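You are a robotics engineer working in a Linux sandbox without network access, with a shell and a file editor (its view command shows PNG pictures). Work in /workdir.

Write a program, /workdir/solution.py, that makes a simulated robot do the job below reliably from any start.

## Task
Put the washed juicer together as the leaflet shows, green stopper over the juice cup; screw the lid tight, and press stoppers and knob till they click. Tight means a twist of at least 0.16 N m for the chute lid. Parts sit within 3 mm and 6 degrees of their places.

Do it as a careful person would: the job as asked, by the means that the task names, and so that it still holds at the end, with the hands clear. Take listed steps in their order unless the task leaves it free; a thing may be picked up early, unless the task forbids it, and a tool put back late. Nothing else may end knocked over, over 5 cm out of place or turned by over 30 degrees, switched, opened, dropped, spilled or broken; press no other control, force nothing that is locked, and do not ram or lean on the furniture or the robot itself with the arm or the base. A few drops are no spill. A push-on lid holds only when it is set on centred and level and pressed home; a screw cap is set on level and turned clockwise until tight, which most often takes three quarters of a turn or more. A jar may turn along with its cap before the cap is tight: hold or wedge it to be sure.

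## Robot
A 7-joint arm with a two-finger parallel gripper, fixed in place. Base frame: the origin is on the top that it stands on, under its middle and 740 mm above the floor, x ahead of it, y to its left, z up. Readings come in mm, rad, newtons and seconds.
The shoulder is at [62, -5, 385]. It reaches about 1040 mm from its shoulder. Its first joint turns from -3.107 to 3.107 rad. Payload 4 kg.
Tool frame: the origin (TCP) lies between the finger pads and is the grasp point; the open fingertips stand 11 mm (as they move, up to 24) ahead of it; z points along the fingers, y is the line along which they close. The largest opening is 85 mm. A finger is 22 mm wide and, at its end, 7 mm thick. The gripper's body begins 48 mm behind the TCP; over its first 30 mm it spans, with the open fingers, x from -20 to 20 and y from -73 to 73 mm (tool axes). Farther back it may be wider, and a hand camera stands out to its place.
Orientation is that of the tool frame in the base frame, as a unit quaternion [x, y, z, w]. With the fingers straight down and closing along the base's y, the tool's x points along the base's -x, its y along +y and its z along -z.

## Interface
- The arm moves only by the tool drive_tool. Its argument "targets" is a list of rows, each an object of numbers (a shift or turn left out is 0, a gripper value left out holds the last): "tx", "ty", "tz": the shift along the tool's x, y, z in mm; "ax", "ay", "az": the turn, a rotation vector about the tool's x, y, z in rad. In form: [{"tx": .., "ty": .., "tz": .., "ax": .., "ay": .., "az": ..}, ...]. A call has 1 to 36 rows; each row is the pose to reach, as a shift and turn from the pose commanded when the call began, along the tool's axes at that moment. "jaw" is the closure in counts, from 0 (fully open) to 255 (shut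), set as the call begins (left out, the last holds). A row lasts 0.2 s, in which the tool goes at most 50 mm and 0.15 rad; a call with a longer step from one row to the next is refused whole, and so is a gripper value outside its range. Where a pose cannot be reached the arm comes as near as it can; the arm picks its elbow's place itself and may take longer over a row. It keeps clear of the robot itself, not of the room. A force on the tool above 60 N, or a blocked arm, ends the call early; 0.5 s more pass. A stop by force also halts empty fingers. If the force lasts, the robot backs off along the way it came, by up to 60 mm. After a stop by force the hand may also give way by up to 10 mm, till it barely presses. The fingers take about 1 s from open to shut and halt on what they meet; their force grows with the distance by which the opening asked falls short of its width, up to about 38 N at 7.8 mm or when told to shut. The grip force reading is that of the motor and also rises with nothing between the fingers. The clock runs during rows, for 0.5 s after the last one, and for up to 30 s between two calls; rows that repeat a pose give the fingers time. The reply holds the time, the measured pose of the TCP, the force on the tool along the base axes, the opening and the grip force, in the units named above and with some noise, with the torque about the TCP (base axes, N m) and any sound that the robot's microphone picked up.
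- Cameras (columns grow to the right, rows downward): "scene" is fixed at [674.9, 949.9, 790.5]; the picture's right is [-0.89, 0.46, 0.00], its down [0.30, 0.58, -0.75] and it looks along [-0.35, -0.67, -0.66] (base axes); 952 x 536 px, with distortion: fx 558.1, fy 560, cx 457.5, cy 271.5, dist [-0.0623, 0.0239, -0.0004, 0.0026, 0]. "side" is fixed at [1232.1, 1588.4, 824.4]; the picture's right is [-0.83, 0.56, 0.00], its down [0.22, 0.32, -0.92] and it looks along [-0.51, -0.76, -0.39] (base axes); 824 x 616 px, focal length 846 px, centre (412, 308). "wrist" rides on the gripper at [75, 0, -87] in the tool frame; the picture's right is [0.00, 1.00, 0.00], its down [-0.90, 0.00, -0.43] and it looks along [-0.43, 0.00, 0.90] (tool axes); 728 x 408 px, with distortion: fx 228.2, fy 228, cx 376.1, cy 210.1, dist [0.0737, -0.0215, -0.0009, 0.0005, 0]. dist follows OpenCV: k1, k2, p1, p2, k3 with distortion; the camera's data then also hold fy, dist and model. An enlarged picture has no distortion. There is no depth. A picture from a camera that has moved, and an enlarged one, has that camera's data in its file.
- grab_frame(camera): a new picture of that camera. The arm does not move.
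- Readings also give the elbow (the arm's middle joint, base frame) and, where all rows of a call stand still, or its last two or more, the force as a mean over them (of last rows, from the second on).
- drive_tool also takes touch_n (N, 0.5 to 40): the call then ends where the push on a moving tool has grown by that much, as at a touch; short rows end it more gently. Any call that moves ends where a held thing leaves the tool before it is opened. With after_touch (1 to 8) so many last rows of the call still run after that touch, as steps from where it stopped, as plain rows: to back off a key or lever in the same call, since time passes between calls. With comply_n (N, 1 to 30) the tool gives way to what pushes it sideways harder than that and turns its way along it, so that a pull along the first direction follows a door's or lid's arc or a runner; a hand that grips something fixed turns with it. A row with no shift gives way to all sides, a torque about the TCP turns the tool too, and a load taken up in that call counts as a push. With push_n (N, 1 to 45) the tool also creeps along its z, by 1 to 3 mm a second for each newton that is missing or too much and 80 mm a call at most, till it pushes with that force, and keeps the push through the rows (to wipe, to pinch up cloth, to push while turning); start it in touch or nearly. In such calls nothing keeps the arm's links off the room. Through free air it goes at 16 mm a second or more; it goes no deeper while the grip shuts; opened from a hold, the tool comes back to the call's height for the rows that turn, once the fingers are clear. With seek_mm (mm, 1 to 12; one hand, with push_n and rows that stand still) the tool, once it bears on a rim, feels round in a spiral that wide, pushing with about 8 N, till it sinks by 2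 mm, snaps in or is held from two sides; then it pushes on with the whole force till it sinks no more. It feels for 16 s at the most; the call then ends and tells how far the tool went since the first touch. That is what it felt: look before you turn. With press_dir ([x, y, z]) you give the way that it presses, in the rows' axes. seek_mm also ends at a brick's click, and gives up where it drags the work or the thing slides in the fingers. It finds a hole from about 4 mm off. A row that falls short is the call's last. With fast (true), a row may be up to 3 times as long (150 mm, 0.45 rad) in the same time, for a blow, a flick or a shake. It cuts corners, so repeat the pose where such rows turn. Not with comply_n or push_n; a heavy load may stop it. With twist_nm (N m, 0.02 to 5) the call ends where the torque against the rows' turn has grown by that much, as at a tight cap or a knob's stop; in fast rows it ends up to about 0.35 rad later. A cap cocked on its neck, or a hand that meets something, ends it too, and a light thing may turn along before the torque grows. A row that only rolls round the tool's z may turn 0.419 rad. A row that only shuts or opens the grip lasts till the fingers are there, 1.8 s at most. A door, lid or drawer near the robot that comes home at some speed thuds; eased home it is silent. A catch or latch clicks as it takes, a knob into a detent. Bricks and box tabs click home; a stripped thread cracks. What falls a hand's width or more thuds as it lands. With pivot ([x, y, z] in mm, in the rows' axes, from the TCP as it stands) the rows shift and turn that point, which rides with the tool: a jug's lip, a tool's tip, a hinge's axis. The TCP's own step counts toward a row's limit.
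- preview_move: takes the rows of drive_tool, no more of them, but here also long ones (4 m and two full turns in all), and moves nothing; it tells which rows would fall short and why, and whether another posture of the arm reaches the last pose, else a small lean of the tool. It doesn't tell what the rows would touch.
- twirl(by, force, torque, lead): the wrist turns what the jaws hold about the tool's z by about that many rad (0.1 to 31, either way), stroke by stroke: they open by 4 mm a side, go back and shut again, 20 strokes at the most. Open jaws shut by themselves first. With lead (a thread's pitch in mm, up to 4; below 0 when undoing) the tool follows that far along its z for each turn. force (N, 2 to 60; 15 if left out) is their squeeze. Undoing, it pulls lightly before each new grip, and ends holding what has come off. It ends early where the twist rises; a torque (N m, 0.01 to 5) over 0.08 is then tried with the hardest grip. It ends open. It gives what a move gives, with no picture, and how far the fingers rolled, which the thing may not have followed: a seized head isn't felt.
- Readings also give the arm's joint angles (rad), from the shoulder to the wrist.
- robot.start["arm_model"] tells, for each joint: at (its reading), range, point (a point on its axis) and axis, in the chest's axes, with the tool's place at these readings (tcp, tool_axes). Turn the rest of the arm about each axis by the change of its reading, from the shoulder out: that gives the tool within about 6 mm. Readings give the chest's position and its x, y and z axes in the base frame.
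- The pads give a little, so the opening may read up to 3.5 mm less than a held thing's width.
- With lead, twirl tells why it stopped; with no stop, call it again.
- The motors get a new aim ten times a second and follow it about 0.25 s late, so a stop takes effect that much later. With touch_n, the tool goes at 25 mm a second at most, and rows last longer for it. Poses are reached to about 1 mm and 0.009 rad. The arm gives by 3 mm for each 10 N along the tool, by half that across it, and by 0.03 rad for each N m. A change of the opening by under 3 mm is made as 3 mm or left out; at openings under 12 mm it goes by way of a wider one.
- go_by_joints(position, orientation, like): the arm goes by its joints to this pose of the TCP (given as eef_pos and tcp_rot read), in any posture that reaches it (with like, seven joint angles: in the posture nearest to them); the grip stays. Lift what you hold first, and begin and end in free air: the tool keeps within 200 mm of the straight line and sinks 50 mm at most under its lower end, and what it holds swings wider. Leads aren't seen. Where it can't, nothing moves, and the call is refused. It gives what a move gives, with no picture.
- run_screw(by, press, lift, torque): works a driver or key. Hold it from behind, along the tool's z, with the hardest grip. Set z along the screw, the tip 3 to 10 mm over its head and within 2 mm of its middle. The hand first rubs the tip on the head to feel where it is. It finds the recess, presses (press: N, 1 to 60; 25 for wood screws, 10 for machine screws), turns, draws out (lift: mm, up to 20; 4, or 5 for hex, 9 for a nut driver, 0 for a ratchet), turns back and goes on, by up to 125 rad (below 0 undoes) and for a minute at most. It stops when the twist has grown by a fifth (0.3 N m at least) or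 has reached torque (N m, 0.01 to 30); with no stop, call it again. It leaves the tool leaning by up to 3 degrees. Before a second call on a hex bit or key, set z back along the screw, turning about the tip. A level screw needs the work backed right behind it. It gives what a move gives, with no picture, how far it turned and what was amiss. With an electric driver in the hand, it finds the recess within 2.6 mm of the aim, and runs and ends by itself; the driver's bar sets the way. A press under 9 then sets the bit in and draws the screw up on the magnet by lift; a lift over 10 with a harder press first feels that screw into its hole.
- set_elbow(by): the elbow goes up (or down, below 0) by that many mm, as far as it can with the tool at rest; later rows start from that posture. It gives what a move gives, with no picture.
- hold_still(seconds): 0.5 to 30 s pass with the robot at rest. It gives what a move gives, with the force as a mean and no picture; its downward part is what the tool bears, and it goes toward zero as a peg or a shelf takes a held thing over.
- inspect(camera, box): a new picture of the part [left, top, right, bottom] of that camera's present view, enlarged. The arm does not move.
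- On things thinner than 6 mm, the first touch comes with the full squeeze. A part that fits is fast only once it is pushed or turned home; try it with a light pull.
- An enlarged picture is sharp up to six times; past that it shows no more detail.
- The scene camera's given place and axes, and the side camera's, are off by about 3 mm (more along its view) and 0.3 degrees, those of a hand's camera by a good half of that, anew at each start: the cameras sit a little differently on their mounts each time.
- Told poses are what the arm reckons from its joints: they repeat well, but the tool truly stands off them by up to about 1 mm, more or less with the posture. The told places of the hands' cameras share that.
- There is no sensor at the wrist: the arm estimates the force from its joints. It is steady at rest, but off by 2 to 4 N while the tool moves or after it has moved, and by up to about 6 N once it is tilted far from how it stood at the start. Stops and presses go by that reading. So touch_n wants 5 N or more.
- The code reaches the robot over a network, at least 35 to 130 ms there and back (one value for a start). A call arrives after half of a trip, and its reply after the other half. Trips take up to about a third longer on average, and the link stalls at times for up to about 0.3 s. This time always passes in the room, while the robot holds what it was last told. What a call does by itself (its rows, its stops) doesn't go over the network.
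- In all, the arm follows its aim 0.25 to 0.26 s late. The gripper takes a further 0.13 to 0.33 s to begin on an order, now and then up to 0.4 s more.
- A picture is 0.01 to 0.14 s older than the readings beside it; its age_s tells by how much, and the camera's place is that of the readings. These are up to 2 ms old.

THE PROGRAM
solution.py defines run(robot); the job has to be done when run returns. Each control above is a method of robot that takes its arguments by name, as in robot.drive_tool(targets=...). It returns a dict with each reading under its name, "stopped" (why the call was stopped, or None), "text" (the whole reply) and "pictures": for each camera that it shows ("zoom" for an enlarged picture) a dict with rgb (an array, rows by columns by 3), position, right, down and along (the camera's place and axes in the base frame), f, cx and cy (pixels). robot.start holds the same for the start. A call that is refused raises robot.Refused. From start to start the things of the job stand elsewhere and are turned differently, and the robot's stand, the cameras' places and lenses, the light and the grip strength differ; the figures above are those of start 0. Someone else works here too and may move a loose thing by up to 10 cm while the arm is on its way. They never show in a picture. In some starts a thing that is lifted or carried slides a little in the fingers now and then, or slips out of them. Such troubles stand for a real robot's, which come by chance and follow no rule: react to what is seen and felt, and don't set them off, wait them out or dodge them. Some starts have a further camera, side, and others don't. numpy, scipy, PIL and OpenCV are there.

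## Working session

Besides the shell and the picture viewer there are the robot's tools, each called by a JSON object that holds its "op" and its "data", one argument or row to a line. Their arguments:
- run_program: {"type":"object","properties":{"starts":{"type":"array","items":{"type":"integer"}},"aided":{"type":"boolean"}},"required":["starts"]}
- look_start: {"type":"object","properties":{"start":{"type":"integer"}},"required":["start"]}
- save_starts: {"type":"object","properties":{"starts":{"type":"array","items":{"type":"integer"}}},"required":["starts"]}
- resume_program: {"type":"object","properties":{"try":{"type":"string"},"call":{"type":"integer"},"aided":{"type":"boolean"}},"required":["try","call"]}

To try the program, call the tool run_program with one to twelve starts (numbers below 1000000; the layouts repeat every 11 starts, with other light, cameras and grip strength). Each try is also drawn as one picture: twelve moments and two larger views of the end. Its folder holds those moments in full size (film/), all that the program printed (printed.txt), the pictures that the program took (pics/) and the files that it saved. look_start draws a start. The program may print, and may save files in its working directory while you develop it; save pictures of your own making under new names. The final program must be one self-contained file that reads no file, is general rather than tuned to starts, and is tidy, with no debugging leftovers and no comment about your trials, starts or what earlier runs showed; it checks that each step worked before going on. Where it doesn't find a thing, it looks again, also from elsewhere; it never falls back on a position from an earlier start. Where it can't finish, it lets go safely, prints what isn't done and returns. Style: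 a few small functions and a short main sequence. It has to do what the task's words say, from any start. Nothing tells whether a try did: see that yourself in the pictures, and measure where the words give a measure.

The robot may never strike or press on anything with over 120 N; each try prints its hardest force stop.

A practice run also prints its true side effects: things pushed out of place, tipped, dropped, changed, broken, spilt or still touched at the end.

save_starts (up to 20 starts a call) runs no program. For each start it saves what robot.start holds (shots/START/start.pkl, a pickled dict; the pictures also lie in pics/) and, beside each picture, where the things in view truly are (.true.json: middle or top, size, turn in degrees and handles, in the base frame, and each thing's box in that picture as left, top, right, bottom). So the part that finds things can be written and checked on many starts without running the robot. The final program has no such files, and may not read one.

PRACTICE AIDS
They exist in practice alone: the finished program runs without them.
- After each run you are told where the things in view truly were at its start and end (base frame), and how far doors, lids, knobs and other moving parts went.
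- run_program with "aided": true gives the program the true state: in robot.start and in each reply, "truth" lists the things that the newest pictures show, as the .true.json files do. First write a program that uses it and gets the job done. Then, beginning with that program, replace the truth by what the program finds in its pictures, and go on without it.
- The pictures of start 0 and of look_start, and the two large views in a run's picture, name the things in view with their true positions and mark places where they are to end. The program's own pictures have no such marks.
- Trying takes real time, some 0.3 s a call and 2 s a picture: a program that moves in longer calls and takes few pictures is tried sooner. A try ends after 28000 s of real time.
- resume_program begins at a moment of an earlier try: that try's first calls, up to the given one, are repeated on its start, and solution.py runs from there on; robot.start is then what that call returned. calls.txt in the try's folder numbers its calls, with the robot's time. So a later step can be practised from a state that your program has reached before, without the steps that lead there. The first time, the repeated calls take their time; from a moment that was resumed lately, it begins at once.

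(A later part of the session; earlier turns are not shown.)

```bash
cd /workdir/dev; export OMP_NUM_THREADS=1 OPENBLAS_NUM_THREADS=1; pkill -f v4.py; nohup python3 v4.py > ../tmp/v4.txt 2>&1 &
cd /workdir; cat src/75_grasp.py src/80_handle.py
```

```text
# ---------------------------------------------------------------- the parts, and how to hold them

GAP = 7  # between each open finger and the part
RELEASE, PADS_GIVE, BACK_OFF = 11, 3, 60


@dataclass(frozen=True)
class Grip:
    """The fingers close to this width on a line from low to high, given as (radius, height).

    At radius 0 they span the part. Otherwise they pinch its wall, coming from the high end."""
    width: float
    low: tuple
    high: tuple
    lean: float = np.pi  # how far the hand may lean against that line
    squeeze: float = 7.5

    @property
    def opened(self):
        return min(self.width + 2 * GAP, FULLY_OPEN)

    @property
    def released(self):
        return min(self.width + RELEASE - 1, FULLY_OPEN)


@dataclass
class Part:
    """Where a part goes, and on which thing. Of its grips the first is the usual one; the others serve when it has toppled."""
    on: str
    at: tuple
    grips: list
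    finish: str = ""
    stands: bool = True
    overshoot: float = 4  # how far past its seat it is sent when it is lowered
    push: float = 10  # and how hard at the most


@dataclass
class Move:
    """A way to take a part: the tool's pose in the part's frame, and the part's frame at the end."""
    cost: float = np.inf
    grip: Grip = None
    hold: np.ndarray = None
    goal: np.ndarray = None
    final: bool = True


CUP_GRIPS = [Grip(59, (0, 50), (0, 85), squeeze=6), Grip(57, (0, 2), (0, 50), squeeze=6)]
STOPPER = dict(grips=[Grip(18, (0, 14.5), (0, 25)), Grip(10, (0, 1.5), (0, 12.5))], finish="bridge", stands=False, overshoot=-1.5, push=7)
PARTS = {  # in the order of the leaflet
    "knob": Part("base", (122, 55, 9), [Grip(25.6, (0, 1), (0, 14))], finish="press"),
    "brush": Part("base", (-122, 55, 8), [Grip(20, (0, 20), (0, 50))]),
    "juice cup": Part("base", (100, 0, 8), CUP_GRIPS),
    "pulp cup": Part("base", (-100, 0, 8), CUP_GRIPS),
    "sieve": Part("juice cup", (0, 0, 64.5), [Grip(59.6, (0, 20), (0, 30)), Grip(49, (0, 6), (0, 17), squeeze=9)]),
    "drum": Part("base", (0, 0, 115.7), [Grip(4.2, (49.7, 25), (49.7, 55), lean=0.45)]),
    "yellow stopper": Part("drum", (-81, 0, 22.5), **STOPPER),
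    "green stopper": Part("drum", (81, 0, 22.5), **STOPPER),
    "seal": Part("base", (0, 0, 115.7), [Grip(23.4, (0, 1.5), (0, 18.5), squeeze=5)]),
    "wiper": Part("drum", (0, 0, 3), [Grip(8, (42.4, 53), (42.4, 65), lean=0.8), Grip(9.4, (42.8, 9), (42.8, 0), lean=0.8)]),
    "strainer": Part("drum", (0, 0, 3), [Grip(77.4, (0, 68), (0, 79)), Grip(76, (0, 2), (0, 68), squeeze=6)]),
    "auger": Part("base", (0, 0, 136), [Grip(17.8, (0, 53), (0, 70))]),
    "lid": Part("drum", (0, 0, 46.3), [Grip(40, (0, 87), (0, 112), lean=0, squeeze=40), Grip(40, (0, 87), (0, 112))], finish="screw"),
    "hopper": Part("lid", (0, 0, 85), [Grip(4.3, (27, 23.3), (45, 40.3), lean=0.45), Grip(47, (0, 0), (0, 16))]),
    "pusher": Part("hopper", (0, 0, -29), [Grip(40, (0, 57), (0, 91)), Grip(32, (0, 3), (0, 54))])}
AWKWARD = 18  # a move that costs more is worth looking for another


@cache
def holds(shape, grip):
    """Tool poses in a part's frame that close on it, each spun about the part's axis in 24 steps, and what speaks against each."""
    (low_radius, low), (radius, high) = grip.low, grip.high
    span = np.hypot(radius - low_radius, high - low)
    leans = [lean for lean in np.arange(-15, 16) * np.pi / 16 if abs(lean) <= grip.lean]
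    downs = [-7, -3.5, -1, *np.linspace(0.2, 1, 5) * span]
    lean, down, depth, roll = combinations(leans, downs, [0, 1.5, 3, 5, 8, 12, 16], [0, np.pi] if radius else [0])
    line = shift((0, radius, high)) @ about(X, -np.arctan2(radius - low_radius, high - low))
    tools = line @ shift(-np.outer(down, Z)) @ about(Y, np.pi + lean) @ about(Z, roll) @ shift(np.outer(depth - tip_reach(grip.width), Z))
    touched = carry(inverse(tools) @ line, -np.outer(np.arange(0.25, span, 0.5), Z)) - Z * tip_reach(grip.width)
    on_pad = (abs(touched[..., 0]) < 10.5) & (touched[..., 2] < -0.5) & (touched[..., 2] > -35)
    contact, bite = np.sum(on_pad, 1) / 2, np.max(-touched[..., 2] * on_pad, 1)
    own = [np.min(shape.distance(carry(tools @ shift(-Z * back), centres)) - radii, 1)
           for back, (centres, radii) in [(0, hand_spheres(grip.width))] + [(back, hand_spheres(grip.opened)) for back in (0, 10, 25, 45)]]
    good = (contact >= 6) & (bite > 2) & (own[0] > (-2.5 if radius else -1)) & (np.min(own[1:], 0) > 2)
    cost = 30 / np.maximum(contact, 1) + 6 / np.maximum(bite, 1) + abs(lean) * (4 if radius else 0.8) + 0.02 * depth
    return about(Z, full_turn(24)) @ tools[good, None], cost[good]


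def slant(tools):
    """What speaks against a hand that does not point down, or has one finger above the other."""
    return np.where(tools[..., 2, 2] < 0.06, 0.8 * angle_between(axis_of(tools), -Z) ** 2 + 2 * abs(tools[..., 2, 1]), np.inf)


def awkwardness(table, tools, width, opening, skip):
    """What speaks against tool poses at which the fingers close or open: the slant, the reach, and things in the way."""
    cost, back, gaps = slant(tools), tools @ shift(-Z * BACK_OFF), np.full(tools.shape[:-2], 12.0)
    poses = [(tools, width - PADS_GIVE), (tools, opening), (back, opening), (shift(Z * 60) @ back, opening), (shift(Z * 50) @ tools, width),
             (shift(Z * 20) @ tools, width), (tools @ shift(-Z * 15), opening), (tools @ shift(-Z * 35), opening)]
    for index, (each, jaw) in enumerate(poses):
        left = np.isfinite(cost) & (gaps > 0.3)
        if left.any():
            gaps[left] = np.minimum(gaps[left], table.clearance(each[left], hand_spheres(jaw), skip))
            cost[left] += table.effort(each[left])[1].min(0) / 2 if index in (0, 2, 4) else 0
    return np.where(gaps > 0.3, cost + 5 / (np.maximum(gaps, 0) + 0.7), np.inf)


def move_with(grip, table, name, start, goal):
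    """The best move that takes a part from one frame to another in this grip. A round part may end turned about its axis."""
    (tools, cost), best = holds(SHAPES[name], grip), Move()
    turning = np.zeros((24, 24)) if SHAPES[name].round else np.where(np.eye(24), 0, np.inf)
    at_least = cost + slant(start @ tools).min(1) + slant(goal @ tools).min(1) + 1
    for batch in np.array_split(np.argsort(at_least), len(cost) // 30 + 1):
        if at_least[batch[0]] >= best.cost:
            break
        placing = awkwardness(table, goal @ tools[batch], grip.width, grip.released, name)
        batch, placing = (each[np.isfinite(placing).any(1)] for each in (batch, placing))
        picking = awkwardness(table, start @ tools[batch], grip.width, grip.opened, name)
        total = cost[batch, None, None] + picking[:, :, None] + placing[:, None, :] + turning
        if total.min(initial=np.inf) < best.cost:
            index, first, last = np.unravel_index(np.argmin(total), total.shape)
            spins = tools[batch[index]]
            best = Move(total.min(), grip, spins[first], goal @ spins[last] @ inverse(spins[first]))
    return best


def best_move(table, name, start, goal):
    best = Move()
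    for grip in PARTS[name].grips:
        if best.cost > AWKWARD:
            best = min(best, move_with(grip, table, name, start, goal), key=lambda move: move.cost)
    return best


def resting_places(table, name):
    """Frames for a part, standing and on its side, on free spots of the mat that are easy to reach."""
    shape = SHAPES[name]
    x, y, z = combinations(*(np.arange(50 - half, half - 50, 15) for half in table.half), [MAT_TOP])
    spots = carry(table.mat, np.c_[x, y, z])
    homeward = unit((SHOULDER - spots) * [1, 1, 0])
    room = [thing.distance(spots + up * (Z + homeward)) for thing in table.others(name) for up in (5, 40, 80)]
    room = np.min(room + [box_distance(carry(inverse(table.things["base"].frame), spots)[:, :2], -TRAY_HALF, TRAY_HALF)], 0) - shape.radius
    marks = np.minimum(room, 70) - 0.2 * abs(length(spots[:, :2] - SHOULDER[:2]) - 480)
    tilts = about(Y, np.radians(np.arange(56, 121))) @ shift(-Z * shape.skin[0][:, 2].mean())
    depths = carry(tilts, shape.corners)[..., 2].min(1)
    on_side = shift(-Z * depths.max()) @ tilts[np.argmax(depths)]
    best = [np.argmax(np.where(side, marks, -np.inf)) for side in (x < 0, x >= 0)]
    headings = np.arctan2(homeward[best, 1], homeward[best, 0]) + np.array([[0.5], [-0.5], [0], [1]]) * np.pi
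    return [*shift(spots[best])] * PARTS[name].stands + [*(shift(spots[best]) @ about(Z, headings) @ on_side).reshape(-1, 4, 4)]


def plan(table, name, start, rests):
    """The next move of a part: to its goal if that goes well, else to a rest where it can be taken anew. Its cost counts those after it."""
    best, upright = best_move(table, name, start, goal_of(table, name)), [rest for rest in rests if rest[2, 2] > 0.99]
    log('plan', name, len(rests), round(best.cost, 1))  #dev
    for tried, rest in enumerate(rests):
        if best.cost < AWKWARD + 1.5 * tried:
            break
        move = best_move(table, name, start, rest)
        if move.cost + 3 < best.cost:
            onward = plan(table, name, rest, [] if rest[2, 2] > 0.99 else upright).cost
            move.cost, move.final = move.cost + min(onward, 60 + 20 * (axis_of(rest) @ axis_of(start) > 0.9) - 10 * rest[2, 2]), False
            log('plan via', len(rests), axis_of(rest), round(move.cost, 1))  #dev
            best = min(best, move, key=lambda move: move.cost)
    return best

# ---------------------------------------------------------------- picking up and putting down

def check_surroundings(arm, table, centre):
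    """Looks round a place for loose parts that are not where they were, and finds them again."""
    nearby = {name: thing for name, thing in table.things.items()
              if name in PARTS and name not in table.fitted and length(thing.middle - centre) < 230}
    view = arm.picture(centre + 200 * np.array([X, Y, -X, -Y]))
    doubtful = [name for name, thing in nearby.items() if missing(thing, view, table.others(name))]
    gone = [name for name in doubtful if missing(nearby[name], arm.picture(ball(nearby[name], 15)), table.others(name))]
    log('doubtful', doubtful, gone)  #dev
    if gone:
        look_again(arm, table, gone)
        raise Trouble("the " + " and the ".join(gone) + " had moved")


def last_look(arm, table, name, views):
    """Measures a part once more from where the hand is, and makes sure that it has stayed put."""
    thing, others = table.things[name], table.others(name)
    view = arm.picture(ball(thing, 15))
    shifted = nudged(thing, [view], others, span=16)
    here, there = (agreement(each, [view], others)[0] for each in (thing, shifted))
    log('before', name, round(here, 2), round(there, 2), shifted.middle - thing.middle, thing.middle, axis_of(thing.frame))  #dev
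    if missing(thing, view, others) or (length(shifted.middle - thing.middle) > 4 and there > 1.3 * here):
        table.things[name] = shifted
        raise Trouble("it has moved")
    table.things[name] = table.grounded(settle(thing, views + [view], others, 1.5))
    return table.things[name]


def reach_round(arm, table, name, move, views):
    """Brings the open fingers round a part."""
    if not move.grip:
        raise Trouble("I can't get the fingers round it")
    grasp = table.things[name].frame @ move.hold
    travel(arm, table, grasp @ shift(-Z * BACK_OFF), move.grip.opened, [grasp, within_reach(shift(Z * 160) @ grasp)])
    check_surroundings(arm, table, place_of(grasp))
    grasp = last_look(arm, table, name, views).frame @ move.hold
    arm.home_in(grasp @ shift(-Z * BACK_OFF))
    arm.glide(grasp, touch_n=9)
    if arm.stopped:
        raise Trouble("the fingers met something")
    arm.home_in(grasp)


def pick_up(arm, table, name, move, views):
    """Closes on a part and notes how it sits in the fingers. Returns a picture of that."""
    def centred(thing):
        return Thing(thing.shape, shift(arm.tool[:3, 1] * (inverse(move.hold) - inverse(arm.tool) @ thing.frame)[1, 3]) @ thing.frame)

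    reach_round(arm, table, name, move, views)
    arm.set_jaw(move.grip.width - move.grip.squeeze)
    if arm.grip_force < 3 or not max(1.2, move.grip.width - 5.5) < arm.opening < move.grip.width + 3:
        raise Trouble(f"the fingers closed to {arm.opening} mm")
    thing = centred(table.things.pop(name))
    arm.load = Thing(thing.shape, inverse(arm.tool) @ thing.frame)  #dev
    view = arm.picture(ball(thing, 15))
    seen = refine(thing, [view], table.others(name), (0, 0, 0, 1.5, 1.5, 0.5), reach=1.5)
    log('held', name, 'correction', (seen.middle - thing.middle) @ arm.tool[:3, :3])  #dev
    arm.load, arm.origin = Thing(thing.shape, inverse(arm.tool) @ centred(seen).frame), thing.frame
    draw_out(arm, table)
    return view


def draw_out(arm, table):
    """Brings the part in the fingers out from under the plate of the robot's stand, if it reaches under it."""
    ways = np.outer(np.arange(0, 60, 4), unit(arm.carried.middle * [1, 1, 0]))
    way = ways[np.argmax(table.room_distance(arm.carried.corners + ways[:, None]).min(1) > 4)]
    if way.any():
        arm.origin = shift(way) @ arm.origin
        arm.follow(shift([0 * Z, 6 * Z, 6 * Z + way]) @ arm.tool)


def edge_profiles(view, load, points):
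    """How much of an edge a picture shows above and below points of the load, in steps of 0.1 mm."""
    placed = carry(view.tool @ load.frame, points)
    pixels = view.project(placed[:, None] + np.outer(np.arange(-120, 121) / 10, view.told[:3, 1]))
    slopes = np.sum(np.gradient(sample(view.smooth, pixels), axis=1) ** 2, -1) * view.holds(pixels)
    slopes /= slopes + 9 * np.median(np.append(slopes[slopes > 0], 1))
    return slopes - ndimage.uniform_filter1d(slopes, 25)


def has_slid(arm, first_view):
    """Whether the edges of the part in the fingers have shifted since a first picture was taken."""
    view = arm.picture(ball(arm.carried, 15))
    keep('load', name=arm.robot.watch, load=arm.load.frame, first=dump(first_view), now=dump(view), error=arm.camera_error, gains=arm.gains, truth=arm.robot.true)  #dev
    points, normals, weights = first_view.outline(Thing(arm.load.shape, first_view.tool @ arm.load.frame), [])
    before, after = (edge_profiles(each, arm.load, points) for each in (first_view, view))
    weights = weights * normals[:, 1] ** 2
    matches = np.array([np.sum(weights @ (before[:, 100:-100] * after[:, start:start + 41])) for start in range(201)])
    log('slid?', (np.argmax(matches) - 100) / 10, round(matches[92:109].max() / np.r_[matches[:88], matches[113:]].max(), 2))  #dev
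    return weights.sum() > 5 and matches[87:114].max() < 0.75 * np.r_[matches[:85], matches[116:]].max()


def turn_drum(table, towards):
    """The drum has some play in its collar. Notes that one of its sockets is now turned towards this place."""
    x, y, _ = carry(inverse(table.things["drum"].frame), towards)
    table.things["drum"] = Thing(DRUM, table.things["drum"].frame @ about(Z, np.arctan(y / x)))
    log('drum turned', round(57.3 * np.arctan(y / x), 1))  #dev


def aim(arm, table, name, target):
    """How far a thing, or the drum's socket under a target, lies to the side of its known place, seen from where the hand is."""
    known, view, others = table.things[name], arm.picture(ball(target, 20)), table.others(name) + [arm.carried] * bool(arm.load)
    if name == "drum" and length((target.middle - known.middle)[:2]) > DRUM.radius:
        known = min((Thing(detail, known.frame) for detail in DRUM.details), key=lambda each: length(each.middle - target.middle))
        turn_drum(table, nudged(known, [view], others, (known.frame[:3, 0] / 4, known.frame[:3, 1]), 10).middle)
    seen = refine(Thing(known.shape, table.things[name].frame), [view], others, (0, 0, 0, 1.5, 1.5, 0.5), reach=2)
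    log('aim', name, seen.middle - known.middle)  #dev
    return shift((seen.middle - known.middle) * [1, 1, 0])


def entry_height(table, shape, goal):
    """How far above its goal a part that comes straight down first nears anything."""
    lifts = np.arange(0, 100, 2.0)
    gaps = table.clearance(shift(np.outer(lifts, Z)) @ goal, (shape.corners, np.zeros(len(shape.corners))))
    return lifts[gaps < 4].max(initial=0)


def lower(arm, part, seated):
    """Lowers the part in the fingers to its seat. Where it stops short it is tried again, also a little to each side."""
    end = shift(-Z * part.overshoot) @ seated
    for force, aside in zip([7] + [part.push] * 6, 1.2 * np.array([0 * X, 0 * X, 0 * X, X, -X, Y, -Y])):
        if aside.any():
            arm.home_in(shift(aside + Z * (arm.tool[2, 3] - end[2, 3] + 3)) @ end)
        arm.glide(shift(aside) @ end, step=4, touch_n=force)
        log('down off', place_of(arm.tool) - place_of(seated))  #dev
        if arm.tool[2, 3] < seated[2, 3] + 3.5:
            return
    if arm.tool[2, 3] > seated[2, 3] + 7.5:
        raise Trouble("it does not go in")


def put_down(arm, table, name, goal, support=None, first_view=None):
    """Carries the part in the fingers over its goal, sees that it is still held as it was, and lowers it. Returns where it went."""
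    entry, seated = entry_height(table, SHAPES[name], goal), goal @ inverse(arm.load.frame)
    arm.follow(np.array([arm.tool, shift(Z * 50) @ arm.tool]))
    travel(arm, table, shift(Z * (entry + 25)) @ seated, onward=[seated, seated @ shift(-Z * BACK_OFF)])
    if support:
        seated = aim(arm, table, support, Thing(SHAPES[name], goal)) @ seated
    if first_view and has_slid(arm, first_view):
        raise Trouble("it slid in the fingers")
    arm.home_in(shift(Z * (entry + 3)) @ seated)
    lower(arm, PARTS[name], seated)
    return Thing(SHAPES[name], seated @ arm.load.frame)


def let_go(arm, table, name):
    """Opens the fingers and backs off."""
    if arm.load:
        table.things[name], arm.load = arm.carried, None
    if arm.grip_force > 3:
        arm.set_jaw(arm.opening + RELEASE)
    arm.glide(within_reach(arm.tool @ shift(-Z * BACK_OFF)))


def move_part(arm, table, name, views, wary):
    """Takes a part one move nearer to its place."""
    move = plan(table, name, table.things[name].frame, resting_places(table, name))
    first_view = pick_up(arm, table, name, move, views)
    placed = put_down(arm, table, name, move.goal, move.final and PARTS[name].on, move.final and wary and first_view)
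    let_go(arm, table, name)
    if move.final:
        table.things[name] = placed
```

```bash
cd /workdir; cat src/85_finish.py src/40_arm.py
```

```text
# ---------------------------------------------------------------- checking, pressing and screwing

LID_TRAVEL = 3.8  # how far the lid sinks from resting on the drum to tight


def goal_of(table, name):
    return table.things[PARTS[name].on].frame @ shift(PARTS[name].at)


def near_goal(table, name):
    return length(table.things[name].middle - carry(goal_of(table, name), SHAPES[name].middle)) < 12


def seating(table, name, views):
    """How far above its place a part sits, or None if the pictures do not show it there. One that is there is noted as level."""
    if not near_goal(table, name):
        return None
    if PARTS[name].finish == "bridge":
        turn_drum(table, table.things[name].middle)
    thing, goal, others = table.things[name], goal_of(table, name), table.others(name)
    spin = about(Z, turn_of(inverse(goal) @ thing.frame)[2] * (not thing.shape.round))
    guesses = [Thing(thing.shape, goal @ shift(Z * rise) @ spin) for rise in (0, -LID_TRAVEL, 4)]
    fits = [refine(guess, views, others, (0.05, 0.05, 0.05, 3, 3, 3), reach=2.5) for guess in guesses]
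    scores = [agreement(each, views, others, 0.7)[0] for each in fits + [thing]]
    off = inverse(goal) @ fits[np.argmax(np.multiply(scores[:3], (1.1, 1, 1)))].frame
    log('measured', name, np.array(scores), place_of(off), turn_of(off) * 57.3, 'tilt', round(angle_between(axis_of(off), Z) * 57.3, 1))  #dev
    x, y, z = carry(off, Z * thing.shape.height) - Z * thing.shape.height
    if max(scores[:3]) < 0.8 * scores[3] or np.hypot(x, y) > 4 or not -7 < z < 3 or angle_between(axis_of(off), Z) > 0.09:
        return None
    height = -LID_TRAVEL * (PARTS[name].finish == "screw" and z < -LID_TRAVEL / 2)
    table.things[name] = settle(Thing(thing.shape, goal @ shift((x, y, height)) @ spin), views, others, 1.5)
    return z


def press_down(arm, table, name, tools, costs, opening, limit):
    """Presses on a part from the easiest of these tool poses till it clicks.

    The arm gives under the load, so short steps keep the hand over its mark, and rock it till both fingers bear alike."""
    tool = tools[np.argmin(costs + awkwardness(table, shift(Z * 5) @ tools, opening, opening, name) + table.effort(tools, arm.joints)[1].min(0))]
    travel(arm, table, shift(Z * 30) @ tool, opening, [tool])
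    arm.set_jaw(opening)
    tool = aim(arm, table, name, table.things[name]) @ tool
    arm.home_in(shift(Z * 3) @ tool)
    clicks, pushed = arm.clicks, np.zeros(3)
    for _ in range(16):
        step = (place_of(tool) - place_of(arm.tool)) * [1.5, 1.5, 0] - Z * np.clip((limit - arm.force[2]) / 3, 0, 2.5)
        rock = np.clip(0.033 * arm.torque @ tool[:3, 0], -0.012, 0.012) * (arm.force[2] > 10)
        arm.drive(np.array([shift(step) @ arm.tool @ about(X, rock)] * 3))
        pushed += step
        if arm.clicks > clicks or arm.force[2] > limit - 3 or arm.stopped or arm.tool[2, 3] < tool[2, 3] - 9:
            break
    log('pressed', name, arm.clicks - clicks, arm.force, place_of(arm.tool) - place_of(tool))  #dev
    arm.glide(shift(-pushed) @ arm.tool, step=8)
    arm.glide(shift(Z * 45) @ arm.tool)


def press_knob(arm, table, name):
    """Presses the knob home with the shut fingers."""
    top = carry(table.things[name].frame, Z * KNOB.height)
    azimuth, lean, roll = combinations(full_turn(8), [0, 0.15, 0.3], full_turn(12))
    tools = shift(top) @ about(Z, azimuth) @ about(Y, np.pi + lean) @ about(Z, roll + azimuth) @ shift(-Z * tip_reach(0))
    press_down(arm, table, name, tools, 10 * lean, 0, 42)


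def press_stopper(arm, table, name):
    """Presses a stopper with one open finger while the other bears on the drum's rim, as the loose drum would tip otherwise.

    The pads curl inwards under load, so the finger's inner edge is set outside the stopper's axis; how far varies from try to try."""
    drum, rim, outside = table.things["drum"].frame, np.array([50.4, 0, DRUM.height + 0.7]), (4.5, 3.5, 5.5)[len(table.mishaps) % 3]
    top = carry(inverse(drum) @ table.things[name].frame, Z * (SHAPES[name].height + 1))
    apart = np.arccos((top[:2] @ top[:2] + rim[0] ** 2 - (FULLY_OPEN - outside + 2) ** 2) / (2 * length(top[:2]) * rim[0]))
    tools = []
    for side in (apart, -apart):
        across = unit(carry(about(Z, np.arctan2(top[1], top[0]) + side), rim) - top)
        down = unit(across * across[2] - Z)
        tool = shift(top + across * (FULLY_OPEN / 2 - outside) - down * tip_reach(FULLY_OPEN))
        tool[:3, :3] = np.c_[np.cross(across, down), across, down]
        tools += [drum @ tool, drum @ tool @ about(Z, np.pi)]
    press_down(arm, table, name, np.array(tools), 0, FULLY_OPEN, 54)


def screw_tight(arm, table, name, views):
    """Turns the lid by its chute till the twist rises, and sees that it has gone down its thread."""
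    frame = table.things[name].frame
    reach_round(arm, table, name, best_move(table, name, frame, frame), views)
    arm.call("twirl", by=12, force=25, torque=0.25, lead=4)
    tight = "torque asked for" in (arm.stopped or "")
    let_go(arm, table, name)
    table.things[name] = Thing(LID, goal_of(table, name) @ shift(-Z * LID_TRAVEL))
    height = seating(table, name, study(arm, table, name))
    if not tight or height is None or height > -LID_TRAVEL / 2:
        raise Trouble("it is not tight yet")


def finish(arm, table, name, views):
    """Makes a part that sits in its place fast, if it is one that has to be."""
    how = PARTS[name].finish
    if how == "screw":
        screw_tight(arm, table, name, views)
    elif how and not arm.clicks:
        (press_knob if how == "press" else press_stopper)(arm, table, name)
        if not arm.clicks:
            raise Trouble("it has not clicked")

# ---------------------------------------------------------------- the arm and the hand

SHOULDER, UPPER_ARM, FOREARM, HAND = np.array([60.0, 0.0, 385.0]), 420.9, 314.5, 309.6
JOINT_LOW, JOINT_HIGH = np.array([[-3.0, -0.5, -3.0, 0.3, -3.0, -2.0, -3.0], [3.0, 2.1, 3.0, 2.5, 3.0, 2.0, 3.0]])
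JOINT_AXES, JOINT_OFFSETS = np.array([Z, Y, -Z, Y, -Z, Y, -Z]), shift([SHOULDER, 0 * Z, 0 * Z, Z * UPPER_ARM, Z * FOREARM, 0 * Z, 0 * Z])
FLANGE = pose(Z * np.pi, Z * HAND)
POINTING_DOWN = about(Y, np.pi)
CAMERA = pose(at=(75, 0, -87.4)) @ about(Y, -0.445) @ about(Z, np.pi / 2)
FULLY_OPEN = 85.0
POLE = np.array([-15.0, 155.0])


def tip_reach(opening):
    """How far the fingertips stand ahead of the TCP: they swing forward as they close."""
    return 57.15 * np.sqrt(1 - (opening / 114.3 - 0.103) ** 2) - 32.8


def mirrored(spheres):
    spheres = np.vstack([spheres, np.array(spheres) * [1, -1, 1, 1]])
    return spheres[:, :3], spheres[:, 3]


def joined(*spheres):
    return [np.concatenate(column) for column in zip(*spheres)]


def gripper_spheres(opening):
    """Centres and radii of spheres that fill the fingers, their links and the palm."""
    side, tip = opening / 2, tip_reach(opening)
    finger = [(x, side + 3.5, tip - back, 3.5) for x in (-7.5, 0, 7.5) for back in (3.5, 10, 17, 25, 34)]
    finger += [(x, side + out, tip - 1, 1) for x in (-10, 0, 10) for out in (1, 6)]
    finger += [(x, side + 9, tip - back, 4.5) for x in (-3.5, 3.5) for back in (10.5, 20, 31)]
    finger += [(x, side + out, tip - back, 10) for x in (-6, 6) for out, back in ((10, 46), (21, 51))]
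    finger += [(0, side * share + out, (tip - 51) * share - back, 17) for share, out, back in ((0.6, 35, 36), (0.2, 48, 70))]
    finger += [(x, 13.2 + (side - 5.7) * share, (tip + 33) * share - 77.5, 7) for x in (-13, 13) for share in (0.4, 0.6, 0.8, 1)]
    return mirrored(finger + [(0, 0, -67, 20), (0, 18, -80, 23)])


def hand_spheres(opening):
    """Spheres that fill the whole hand. Those behind the fingers include room to spare."""
    body = [(-42, 0, -100, 27), (55, 0, -115, 18), (0, 0, -275, 58), (0, 0, -HAND, 62)]
    body = np.array(body + [(0, 0, -back, 46) for back in (120, 155, 195, 235)])
    return joined(gripper_spheres(opening), mirrored([(85, 8, -100, 26), (58, 22, -152, 30)]), (body[:, :3], body[:, 3]))


def joint_frames(joints):
    links = (offset @ about(axis, angle) for offset, axis, angle in zip(JOINT_OFFSETS, JOINT_AXES, np.moveaxis(joints, -1, 0)))
    return np.array(list(accumulate(links, np.matmul)))


def tool_pose(joints):
    return joint_frames(joints)[-1] @ FLANGE


def followed(joints, path):
    """The joint angles along a path of tool poses. The arm takes each step with the least motion of its joints."""
    result = []
    for goal in np.repeat(path, 2, 0):
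        frames = joint_frames(joints)
        tool, axes = frames[-1] @ FLANGE, np.einsum("nij,nj->ni", frames[:, :3, :3], JOINT_AXES)
        rates = np.c_[np.cross(axes, place_of(tool) - place_of(frames)) / 1000, axes]
        wanted = np.r_[(place_of(goal) - place_of(tool)) / 1000, turn_of(goal @ inverse(tool))]
        joints = joints + rates @ np.linalg.solve(rates.T @ rates + 1e-4 * np.eye(6), wanted)
        result.append(joints)
    return np.array(result[1::2])


def wrist_of(tools):
    """Where the wrist is, seen from the shoulder."""
    return place_of(tools) - axis_of(tools) * HAND - SHOULDER


def ball_joint(turn, sign):
    """The angles about z, y and z that make up a turn; the middle one has the given sign."""
    return (np.arctan2(sign * turn[..., 1, 2], sign * turn[..., 0, 2]), sign * np.arccos(np.clip(turn[..., 2, 2], -1, 1)),
            np.arctan2(sign * turn[..., 2, 1], -sign * turn[..., 2, 0]))


def postures(tools):
    """Six sets of joint angles for each tool pose: the elbow up or a little to either side, the wrist bent either way."""
    wrist = wrist_of(tools)
    span = length(wrist)
    elbow = np.arccos(np.clip((span ** 2 - UPPER_ARM ** 2 - FOREARM ** 2) / (2 * UPPER_ARM * FOREARM), -1, 1))
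    lean = np.arccos(wrist[:, 2] / span) - np.arctan2(FOREARM * np.sin(elbow), UPPER_ARM + FOREARM * np.cos(elbow))
    elbow_up, bend = about(Z, np.arctan2(wrist[:, 1], wrist[:, 0])) @ about(Y, lean), about(Y, elbow)
    options = []
    for swivel in (0, 0.4, -0.4):
        upper = pose(unit(wrist) * swivel) @ elbow_up
        first, second, third = ball_joint(upper, np.where(upper[:, 2, 0] > 0, -1, 1))
        rest = np.swapaxes(upper @ bend, 1, 2) @ tools @ about(Z, np.pi)
        for sign in (1, -1):
            fifth, sixth, seventh = ball_joint(rest, sign)
            options.append(np.c_[first, second, -third, elbow, -fifth, sixth, -seventh])
    return np.array(options)


def straight(start, end, steps):
    """Poses along the straight way from one pose to another, the last one included."""
    shares = np.arange(1, steps + 1)[:, None] / steps
    return shift(shares * (place_of(end) - place_of(start))) @ start @ pose(shares * turn_of(inverse(start) @ end))


def paced(path, step, turn):
    """A path cut into rows of at most this length and turn, which start and end gently."""
    efforts = np.maximum(length(np.diff(place_of(path), axis=0)) / step, length(turn_of(inverse(path[:-1]) @ path[1:])) / turn)
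    marks = np.r_[0, np.cumsum(efforts + 1e-9)]
    strides = np.ones(int(np.ceil(marks[-1] + (1.0 if marks[-1] > 2 else 0))))
    strides[[0, -1]] = 0.5
    positions = np.interp(np.cumsum(strides) / strides.sum() * marks[-1], marks, np.arange(len(path)))
    index = np.minimum(positions.astype(int), len(path) - 2)
    shares = (positions - index)[:, None]
    return (shift(shares * (place_of(path[index + 1]) - place_of(path[index]))) @ path[index]
            @ pose(shares * turn_of(inverse(path[index]) @ path[index + 1])))


class Arm:
    """The robot's calls in terms of poses in the base frame, with the latest readings."""

    def __init__(self, robot):
        self.robot = robot
        self.camera_error, self.gains = np.eye(4), np.ones(3)
        self.load, self.origin = None, None  # the thing in the fingers, in the tool's frame, and the frame that it was taken from
        self.clicks = 0
        self.read(robot.start)

    def read(self, reply):
        self.tool = pose(Rotation.from_quat(reply["tcp_rot"]).as_rotvec(), reply["eef_pos"])
        self.joints, self.elbow, self.opening = np.array(reply["joint angles"]), np.array(reply["elbow"]), reply["grip_width"]
        self.force, self.torque, self.grip_force = np.array(reply["force"]), np.array(reply["torque"]), reply["gripper_force"]
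        self.stopped = reply["stopped"]
        self.clicks += bool(re.search("heard.*(snap|click)", reply["text"]))

    def call(self, control, **arguments):
        self.read(getattr(self.robot, control)(**arguments))
        if self.load and "left the tool" in (self.stopped or ""):
            self.load = None
            raise Trouble("it slipped out of the fingers")

    @property
    def carried(self):
        """The thing in the fingers, in the base frame."""
        return self.load and Thing(self.load.shape, self.tool @ self.load.frame)

    def load_spheres(self):
        points = self.load.corners[::2] if self.load else np.zeros((0, 3))
        return points, np.full(len(points), 2.0)

    def rows(self, poses):
        steps = inverse(self.tool) @ poses
        return [dict(zip(("tx", "ty", "tz", "ax", "ay", "az"), row.tolist())) for row in np.c_[place_of(steps), turn_of(steps)]]

    def drive(self, poses, **options):
        """Sends the poses as rows, less than half a turn in each call, until they end or a call is stopped."""
        count = 1 + np.argmax(np.r_[length(turn_of(inverse(self.tool) @ poses[:36]))[1:] > 2.85, True])
        self.call("drive_tool", targets=self.rows(poses[:count]), **options)
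        if count < len(poses) and not self.stopped:
            self.drive(poses[count:], **options)

    def follow(self, path, **options):
        """Goes along a path through free air, briskly if the hand is empty, and comes to rest."""
        poses = paced(path, *((38, 0.12) if self.load else (70, 0.24)))
        self.drive(np.concatenate([poses, poses[-1:]]), fast=not self.load, **options)
        if self.stopped:
            raise Trouble(self.stopped)

    def glide(self, goal, step=25, **options):
        self.drive(paced(np.array([self.tool, goal]), step, 0.1), **options)

    def home_in(self, goal):
        """Goes to a pose nearby as exactly as the arm can, unless it meets something."""
        for allowed in (0.5, 0.8, 1.1):
            if self.miss(goal) > allowed:
                self.drive(np.concatenate([paced(np.array([self.tool, goal]), 25, 0.1), goal[None]]), touch_n=10)
                if self.stopped:
                    break

    def miss(self, goal):
        """How far the tool is from a pose, counting a turn by what it moves at 60 mm."""
        return length(place_of(goal) - place_of(self.tool)) + 60 * length(turn_of(inverse(self.tool) @ goal))

    def set_jaw(self, opening):
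        self.drive(self.tool[None], jaw=jaw_counts(opening))

    def raise_elbow(self):
        """Brings the elbow back over the line from the shoulder to the wrist if it has swung out."""
        if abs(np.cross(unit(wrist_of(self.tool) * [1, 1, 0]), self.elbow - SHOULDER)[2]) > 110:
            self.call("set_elbow", by=200)

    def go_by_joints(self, line):
        """Goes along a straight line of joint angles, in hops short enough to keep to it. A hop that is refused is made in rows."""
        hops = int(np.max(abs(line[-1] - line[0]))) + 1
        for start, end in pairwise(np.linspace(line[0], line[-1], hops + 1)):
            tools = tool_pose(np.linspace(start, end, 7))
            try:
                self.call("go_by_joints", position=place_of(tools[-1]).tolist(), like=end.tolist(),
                          orientation=Rotation.from_matrix(tools[-1, :3, :3]).as_quat().tolist())
            except self.robot.Refused:
                self.follow(np.concatenate([self.tool[None], tools[1:]]))
            if self.stopped:
                raise Trouble(self.stopped)

    def stand_clear(self):
        with suppress(Trouble, self.robot.Refused):
            self.follow(np.array([self.tool, raised(self.tool, hand_spheres(self.opening), 400)]))

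    def picture(self, points, zoom=6):
        """An enlarged picture from the hand's camera that holds these points."""
        lens = self.robot.start["pictures"]["wrist"]
        seen = carry(inverse(self.tool @ CAMERA), points)
        pixels = seen[:, :2] / np.maximum(seen[:, 2:], 20) * lens["f"] + [lens["cx"], lens["cy"]]
        frame = np.array(lens["rgb"].shape[1::-1])
        half = frame / 2 * np.clip(np.max(np.ptp(np.clip(pixels, 0, frame), axis=0) / frame), 1 / zoom, 0.9)
        middle = np.clip((np.clip(pixels.min(0), 0, frame) + np.clip(pixels.max(0), 0, frame)) / 2, half, frame - half)
        reply = self.robot.inspect(camera="wrist", box=np.r_[middle - half, middle + half].round().astype(int).tolist())
        return View(reply["pictures"]["zoom"], self)


def jaw_counts(opening):
    return int(np.clip(round(255 * (1 - opening / FULLY_OPEN)), 0, 255))
```

```bash
cd /workdir; awk '/===== pusher/{f=1} f' runs/028_start93/log.txt | cut -c1-230 | grep -v "inspe" | head -70
```

```text
===== pusher
#502 drive targets=14 fast=True t 950.0 | p [419.0, 568.4, 165.7] | F [-0.9, -0.3, 1.1] | T [-0.15, -0.05, 0.02] | w 14.8 | gf 0.0 | q [0.895, 0.833, -0.11, 1.609, -0.113, 0.162, -1.302] | 
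#504 drive targets=13 fast=True t 953.7 | p [391.5, 596.5, 165.5] | F [0.5, 0.4, 0.7] | T [-0.03, 0.14, 0.09] | w 14.8 | gf 0.1 | q [1.15, 0.916, -0.152, 1.408, 0.948, 0.634, 0.077] | 
#506 drive targets=6 fast=True t 956.0 | p [431.1, 624.1, 186.1] | F [-0.9, 1.0, 0.3] | T [-0.11, -0.12, 0.14] | w 14.8 | gf 0.0 | q [1.012, 1.15, -0.29, 0.668, 0.433, 1.239, -0.038] | 
study pusher [0.71] [468.44 645.67  18.56] [-0.07  1.    0.07]
plan pusher 10 13.5
#508 drive targets=6 fast=True jaw=93 t 973.0 | p [427.3, 683.8, 89.3] | F [-0.1, 0.5, 1.6] | T [-0.19, 0.14, 0.16] | w 54.0 | gf 0.1 | q [1.222, 1.312, -0.11, 0.714, 0.71, 0.956, 0.014] | 
doubtful [] []
before pusher 0.64 0.64 [0. 0. 0.] [468.44 645.67  19.37] [-0.07  1.    0.07]
#511 drive targets=2 touch_n=10 t 974.8 | p [427.2, 683.7, 89.0] | F [0.2, 0.8, 1.5] | T [-0.22, 0.17, 0.15] | w 54.0 | gf 0.0 | q [1.222, 1.312, -0.112, 0.716, 0.709, 0.956, 0.014] | 
#512 drive targets=2 touch_n=10 t 975.8 | p [426.7, 682.8, 88.7] | F [1.1, -0.6, -0.2] | T [-0.03, 0.15, 0.16] | w 54.0 | gf 0.1 | q [1.216, 1.311, -0.117, 0.716, 0.707, 0.958, 0.028] | 
#513 drive targets=2 touch_n=10 t 976.8 | p [425.8, 683.9, 89.7] | F [1.6, 0.1, -0.1] | T [-0.1, 0.12, 0.11] | w 54.0 | gf 0.2 | q [1.22, 1.314, -0.117, 0.703, 0.703, 0.969, 0.024] | 
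#514 drive targets=4 touch_n=9 t 980.0 | p [456.7, 688.2, 37.5] | F [1.1, 0.1, 2.4] | T [0.15, 0.43, -0.01] | w 54.0 | gf 0.0 | q [1.19, 1.454, -0.112, 0.55, 0.696, 0.955, 0.075] | 
#515 drive targets=2 touch_n=10 t 981.1 | p [456.6, 689.3, 37.8] | F [1.1, 0.3, 1.3] | T [0.09, 0.35, -0.08] | w 54.0 | gf 0.1 | q [1.189, 1.452, -0.113, 0.553, 0.698, 0.948, 0.082] | 
#516 drive targets=2 touch_n=10 t 982.1 | p [456.6, 689.4, 37.6] | F [2.6, 1.6, 1.4] | T [-0.08, 0.53, -0.16] | w 54.0 | gf 0.0 | q [1.189, 1.464, -0.12, 0.52, 0.689, 0.976, 0.096] | 
#517 drive targets=1 jaw=158 t 984.0 | p [456.5, 689.3, 37.6] | F [2.5, 1.3, 1.5] | mF [2.56, 1.38, 1.44] | T [-0.04, 0.5, -0.15] | w 40.0 | gf 22.2 | q [1.189, 1.464, -0.12, 0.52, 0.689, 0.976, 0.094] | 
held pusher correction [0.16 0.19 0.09]
#519 drive targets=3 fast=False t 985.5 | p [456.8, 688.9, 87.8] | F [0.5, 2.7, -2.6] | T [-0.28, 0.0, -0.06] | w 40.0 | gf 21.6 | q [1.185, 1.375, -0.127, 0.564, 0.677, 1.016, 0.12] | 
#520 drive targets=32 fast=False t 993.5 | p [361.8, 130.7, 400.2] | F [1.7, 0.4, 0.2] | T [-0.06, -0.26, 0.14] | w 40.0 | gf 22.3 | q [-0.932, 1.817, -1.887, 1.745, 0.284, 1.349, 1.218] | 
aim hopper [-0.03  0.02  0.  ]
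kept load_15
slid? 0.2 3.1
#523 drive targets=2 touch_n=10 t 995.5 | p [361.8, 130.9, 379.1] | F [-0.1, 1.8, 1.9] | T [-0.51, -0.5, 0.04] | w 40.0 | gf 21.9 | q [-0.939, 1.854, -1.869, 1.749, 0.326, 1.361, 1.227] | 
#524 drive targets=2 touch_n=10 t 996.6 | p [361.7, 131.6, 380.3] | F [0.8, 1.6, 2.1] | T [-0.4, -0.45, 0.09] | w 40.0 | gf 21.6 | q [-0.946, 1.859, -1.869, 1.759, 0.325, 1.347, 1.225] | 
#525 drive targets=2 touch_n=10 t 997.7 | p [360.5, 131.1, 378.9] | F [1.6, 2.4, 1.3] | T [-0.4, -0.4, 0.28] | w 40.0 | gf 21.7 | q [-0.942, 1.857, -1.866, 1.754, 0.323, 1.356, 1.223] | 
#526 drive targets=18 touch_n=7 t 1000.2 | p [362.1, 131.0, 353.4] | F [0.4, 1.9, 2.4] | T [-0.42, -0.23, 0.04] | w 40.0 | gf 22.0 | q [-0.951, 1.89, -1.829, 1.747, 0.358, 1.37, 1.26] | stopped in row 10 TOUCH | 
down off [ 0.53 -0.2  34.94]
#527 drive targets=11 touch_n=10 t 1001.5 | p [362.6, 130.6, 353.2] | F [1.4, 0.9, 3.0] | T [-0.47, -0.29, 0.19] | w 40.0 | gf 21.5 | q [-0.955, 1.895, -1.824, 1.747, 0.354, 1.367, 1.265] | stopped in row 4 TOUCH | 
down off [ 1.03 -0.6  34.74]
#528 drive targets=11 touch_n=10 t 1002.8 | p [362.4, 131.0, 353.3] | F [1.7, 1.5, 3.3] | T [-0.39, -0.26, 0.18] | w 40.0 | gf 21.7 | q [-0.948, 1.887, -1.824, 1.742, 0.353, 1.374, 1.269] | stopped in row 3 TOUCH | 
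down off [ 0.83 -0.2  34.84]
#529 drive targets=2 touch_n=10 t 1003.8 | p [361.7, 130.9, 355.4] | F [0.4, 0.9, -0.1] | T [-0.24, -0.25, 0.08] | w 40.0 | gf 21.4 | q [-0.953, 1.885, -1.826, 1.747, 0.349, 1.367, 1.267] | 
#530 drive targets=2 touch_n=10 t 1004.9 | p [363.2, 130.5, 356.8] | F [0.1, 0.9, 0.3] | T [-0.29, -0.31, 0.03] | w 40.0 | gf 21.3 | q [-0.951, 1.883, -1.827, 1.744, 0.346, 1.368, 1.267] | 
#531 drive targets=12 touch_n=10 t 1006.3 | p [363.5, 130.6, 353.0] | F [0.1, 1.2, 3.4] | T [-0.41, -0.34, -0.2] | w 40.0 | gf 22.0 | q [-0.951, 1.887, -1.819, 1.742, 0.349, 1.37, 1.274] | stopped in row 4 TOUCH | 
down off [ 1.93 -0.6  34.54]
#532 drive targets=2 touch_n=10 t 1007.4 | p [359.9, 132.1, 355.6] | F [1.2, 0.2, 1.0] | T [-0.33, -0.4, 0.03] | w 40.0 | gf 21.8 | q [-0.955, 1.883, -1.82, 1.754, 0.346, 1.361, 1.269] | 
#533 drive targets=2 touch_n=10 t 1008.4 | p [359.8, 130.6, 356.2] | F [0.9, 0.2, 1.2] | T [-0.32, -0.37, -0.02] | w 40.0 | gf 22.1 | q [-0.958, 1.888, -1.82, 1.754, 0.342, 1.363, 1.271] | 
#534 drive targets=2 touch_n=10 t 1009.4 | p [360.8, 131.3, 356.3] | F [-0.3, 0.1, 0.9] | T [-0.32, -0.32, -0.12] | w 40.0 | gf 22.1 | q [-0.955, 1.878, -1.82, 1.752, 0.344, 1.361, 1.264] | 
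#535 drive targets=12 touch_n=10 t 1010.9 | p [361.1, 131.3, 353.2] | F [0.6, 2.1, 3.1] | T [-0.3, -0.28, 0.03] | w 40.0 | gf 22.2 | q [-0.96, 1.888, -1.812, 1.752, 0.344, 1.36, 1.272] | stopped in row 4 TOUCH | 
down off [-0.47  0.1  34.74]
#536 drive targets=2 touch_n=10 t 1011.9 | p [361.0, 132.5, 355.8] | F [-0.2, 0.2, 1.6] | T [-0.38, -0.34, -0.05] | w 40.0 | gf 21.8 | q [-0.949, 1.876, -1.817, 1.749, 0.342, 1.363, 1.272] | 
#537 drive targets=2 touch_n=10 t 1012.9 | p [361.9, 131.9, 355.7] | F [-0.3, 0.5, 1.2] | T [-0.31, -0.27, -0.02] | w 40.0 | gf 22.0 | q [-0.949, 1.876, -1.817, 1.745, 0.34, 1.365, 1.272] | 
#538 drive targets=2 touch_n=10 t 1013.9 | p [361.5, 132.7, 356.8] | F [1.0, 0.6, 1.2] | T [-0.37, -0.29, 0.11] | w 40.0 | gf 21.4 | q [-0.955, 1.88, -1.819, 1.754, 0.344, 1.353, 1.276] | 
#539 drive targets=12 touch_n=10 t 1015.4 | p [362.4, 132.8, 352.9] | F [0.4, 0.5, 3.0] | T [-0.36, -0.33, 0.04] | w 40.0 | gf 22.3 | q [-0.956, 1.89, -1.812, 1.752, 0.347, 1.353, 1.286] | stopped in row 4 TOUCH | 
down off [ 0.83  1.6  34.44]
#540 drive targets=2 touch_n=10 t 1016.4 | p [360.7, 129.8, 355.5] | F [1.0, 2.6, 0.3] | T [-0.2, -0.26, 0.26] | w 40.0 | gf 22.2 | q [-0.956, 1.878, -1.812, 1.747, 0.335, 1.368, 1.276] | 
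#541 drive targets=2 touch_n=10 t 1017.4 | p [361.5, 130.6, 355.6] | F [0.7, 2.2, 1.0] | T [-0.24, -0.32, 0.13] | w 40.0 | gf 22.2 | q [-0.953, 1.871, -1.813, 1.745, 0.339, 1.367, 1.276] | 
#542 drive targets=2 touch_n=10 t 1018.4 | p [361.8, 129.4, 356.6] | F [-0.1, 0.7, 0.5] | T [-0.15, -0.28, -0.09] | w 40.0 | gf 22.1 | q [-0.962, 1.878, -1.813, 1.751, 0.337, 1.36, 1.276] | 
#543 drive targets=12 touch_n=10 t 1019.9 | p [362.3, 129.8, 353.0] | F [0.7, 3.0, 3.8] | T [-0.23, -0.31, 0.1] | w 40.0 | gf 21.5 | q [-0.963, 1.885, -1.808, 1.749, 0.34, 1.36, 1.286] | stopped in row 4 TOUCH | 
down off [ 0.73 -1.4  34.54]
TROUBLE pusher: it does not go in
#544 drive targets=3 fast=False t 1021.1 | p [361.7, 129.7, 402.5] | F [2.0, 1.8, 0.6] | T [-0.27, -0.22, 0.46] | w 40.0 | gf 21.8 | q [-0.944, 1.794, -1.866, 1.749, 0.262, 1.34, 1.237] | 
#545 set_e by=200 t 1023.4 | p [361.4, 130.1, 403.3] | F [-1.0, 0.9, 2.3] | T [-0.46, -0.57, -0.09] | w 40.0 | gf 21.9 | q [-0.965, 1.312, -1.283, 1.749, -0.278, 1.367, 1.901] | 
route -14.6
#546 drive targets=36 fast=False t 1032.1 | p [457.7, 689.6, 72.7] | F [1.0, -0.7, 0.6] | T [-0.05, 0.3, 0.15] | w 43.7 | gf 27.8 | q [1.176, 1.408, -0.159, 0.538, 0.71, 1.018, 0.106] | 
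#547 drive targets=1 fast=False t 1032.9 | p [457.5, 688.8, 73.4] | F [-0.1, -0.6, -0.4] | T [-0.01, 0.11, 0.12] | w 43.7 | gf 27.8 | q [1.175, 1.398, -0.159, 0.56, 0.712, 1.002, 0.106] | 
#548 drive targets=2 touch_n=10 t 1034.7 | p [456.5, 688.7, 50.5] | F [1.0, -1.8, -0.3] | T [0.21, 0.27, 0.11] | w 43.7 | gf 28.1 | q [1.182, 1.442, -0.148, 0.534, 0.716, 0.991, 0.096] | 
#549 drive targets=6 touch_n=7 t 1036.5 | p [456.4, 690.0, 35.9] | F [0.0, 1.7, 3.0] | T [-0.36, 0.18, -0.14] | w 43.1 | gf 28.0 | q [1.189, 1.468, -0.138, 0.524, 0.721, 0.972, 0.079] | 
down off [-0.07  0.87 -1.77]
#550 drive targets=1 touch_n=7 t 1037.3 | p [456.3, 690.1, 35.8] | F [0.3, 1.4, 4.9] | T [-0.42, 0.18, -0.13] | w 43.1 | gf 27.8 | q [1.189, 1.468, -0.136, 0.524, 0.721, 0.972, 0.077] | 
#551 drive targets=1 jaw=93 t 1039.0 | p [456.0, 689.9, 35.6] | F [0.2, 1.7, 0.3] | mF [0.36, 1.74, 0.66] | T [-0.28, 0.15, -0.1] | w 54.0 | gf 0.0 | q [1.189, 1.468, -0.138, 0.524, 0.719, 0.974, 0.08] | 
#552 drive targets=4 t 1040.4 | p [425.6, 685.0, 82.9] | F [1.4, 0.4, 0.1] | T [0.05, 0.32, -0.01] | w 54.0 | gf 0.0 | q [1.22, 1.33, -0.126, 0.696, 0.724, 0.967, 0.014] | 
#553 drive targets=6 fast=True t 1042.5 | p [432.1, 626.2, 183.6] | F [2.2, 0.7, 1.9] | T [-0.04, 0.41, -0.06] | w 53.5 | gf 0.0 | q [1.018, 1.161, -0.279, 0.651, 0.426, 1.244, -0.038] | 
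#555 drive targets=8 fast=True t 1045.1 | p [407.2, 609.3, 172.5] | F [1.2, 2.9, 1.0] | T [-0.41, 0.31, -0.07] | w 54.0 | gf 0.0 | q [1.037, 0.979, -0.325, 1.225, 0.873, 0.812, 0.653] | 
#557 drive targets=12 fast=True t 1048.6 | p [408.4, 588.1, 163.3] | F [-0.3, -0.8, 2.7] | T [-0.05, 0.0, 0.06] | w 54.0 | gf 0.1 | q [0.984, 0.888, -0.037, 1.379, -0.084, 0.494, -1.189] | 
#558 drive targets=4 fast=True t 1050.0 | p [431.2, 585.6, 172.4] | F [0.1, 0.3, 0.7] | T [-0.11, 0.06, 0.06] | w 53.5 | gf 0.0 | q [0.979, 0.871, 0.038, 1.414, -0.316, 0.431, -1.531] | 
study pusher [0.74] [457.91 650.41  18.76] [0.2  0.98 0.07]
plan pusher 10 inf
plan pusher 2 5.2
plan via 10 [-0.18 -0.98  0.07] 10.0
```

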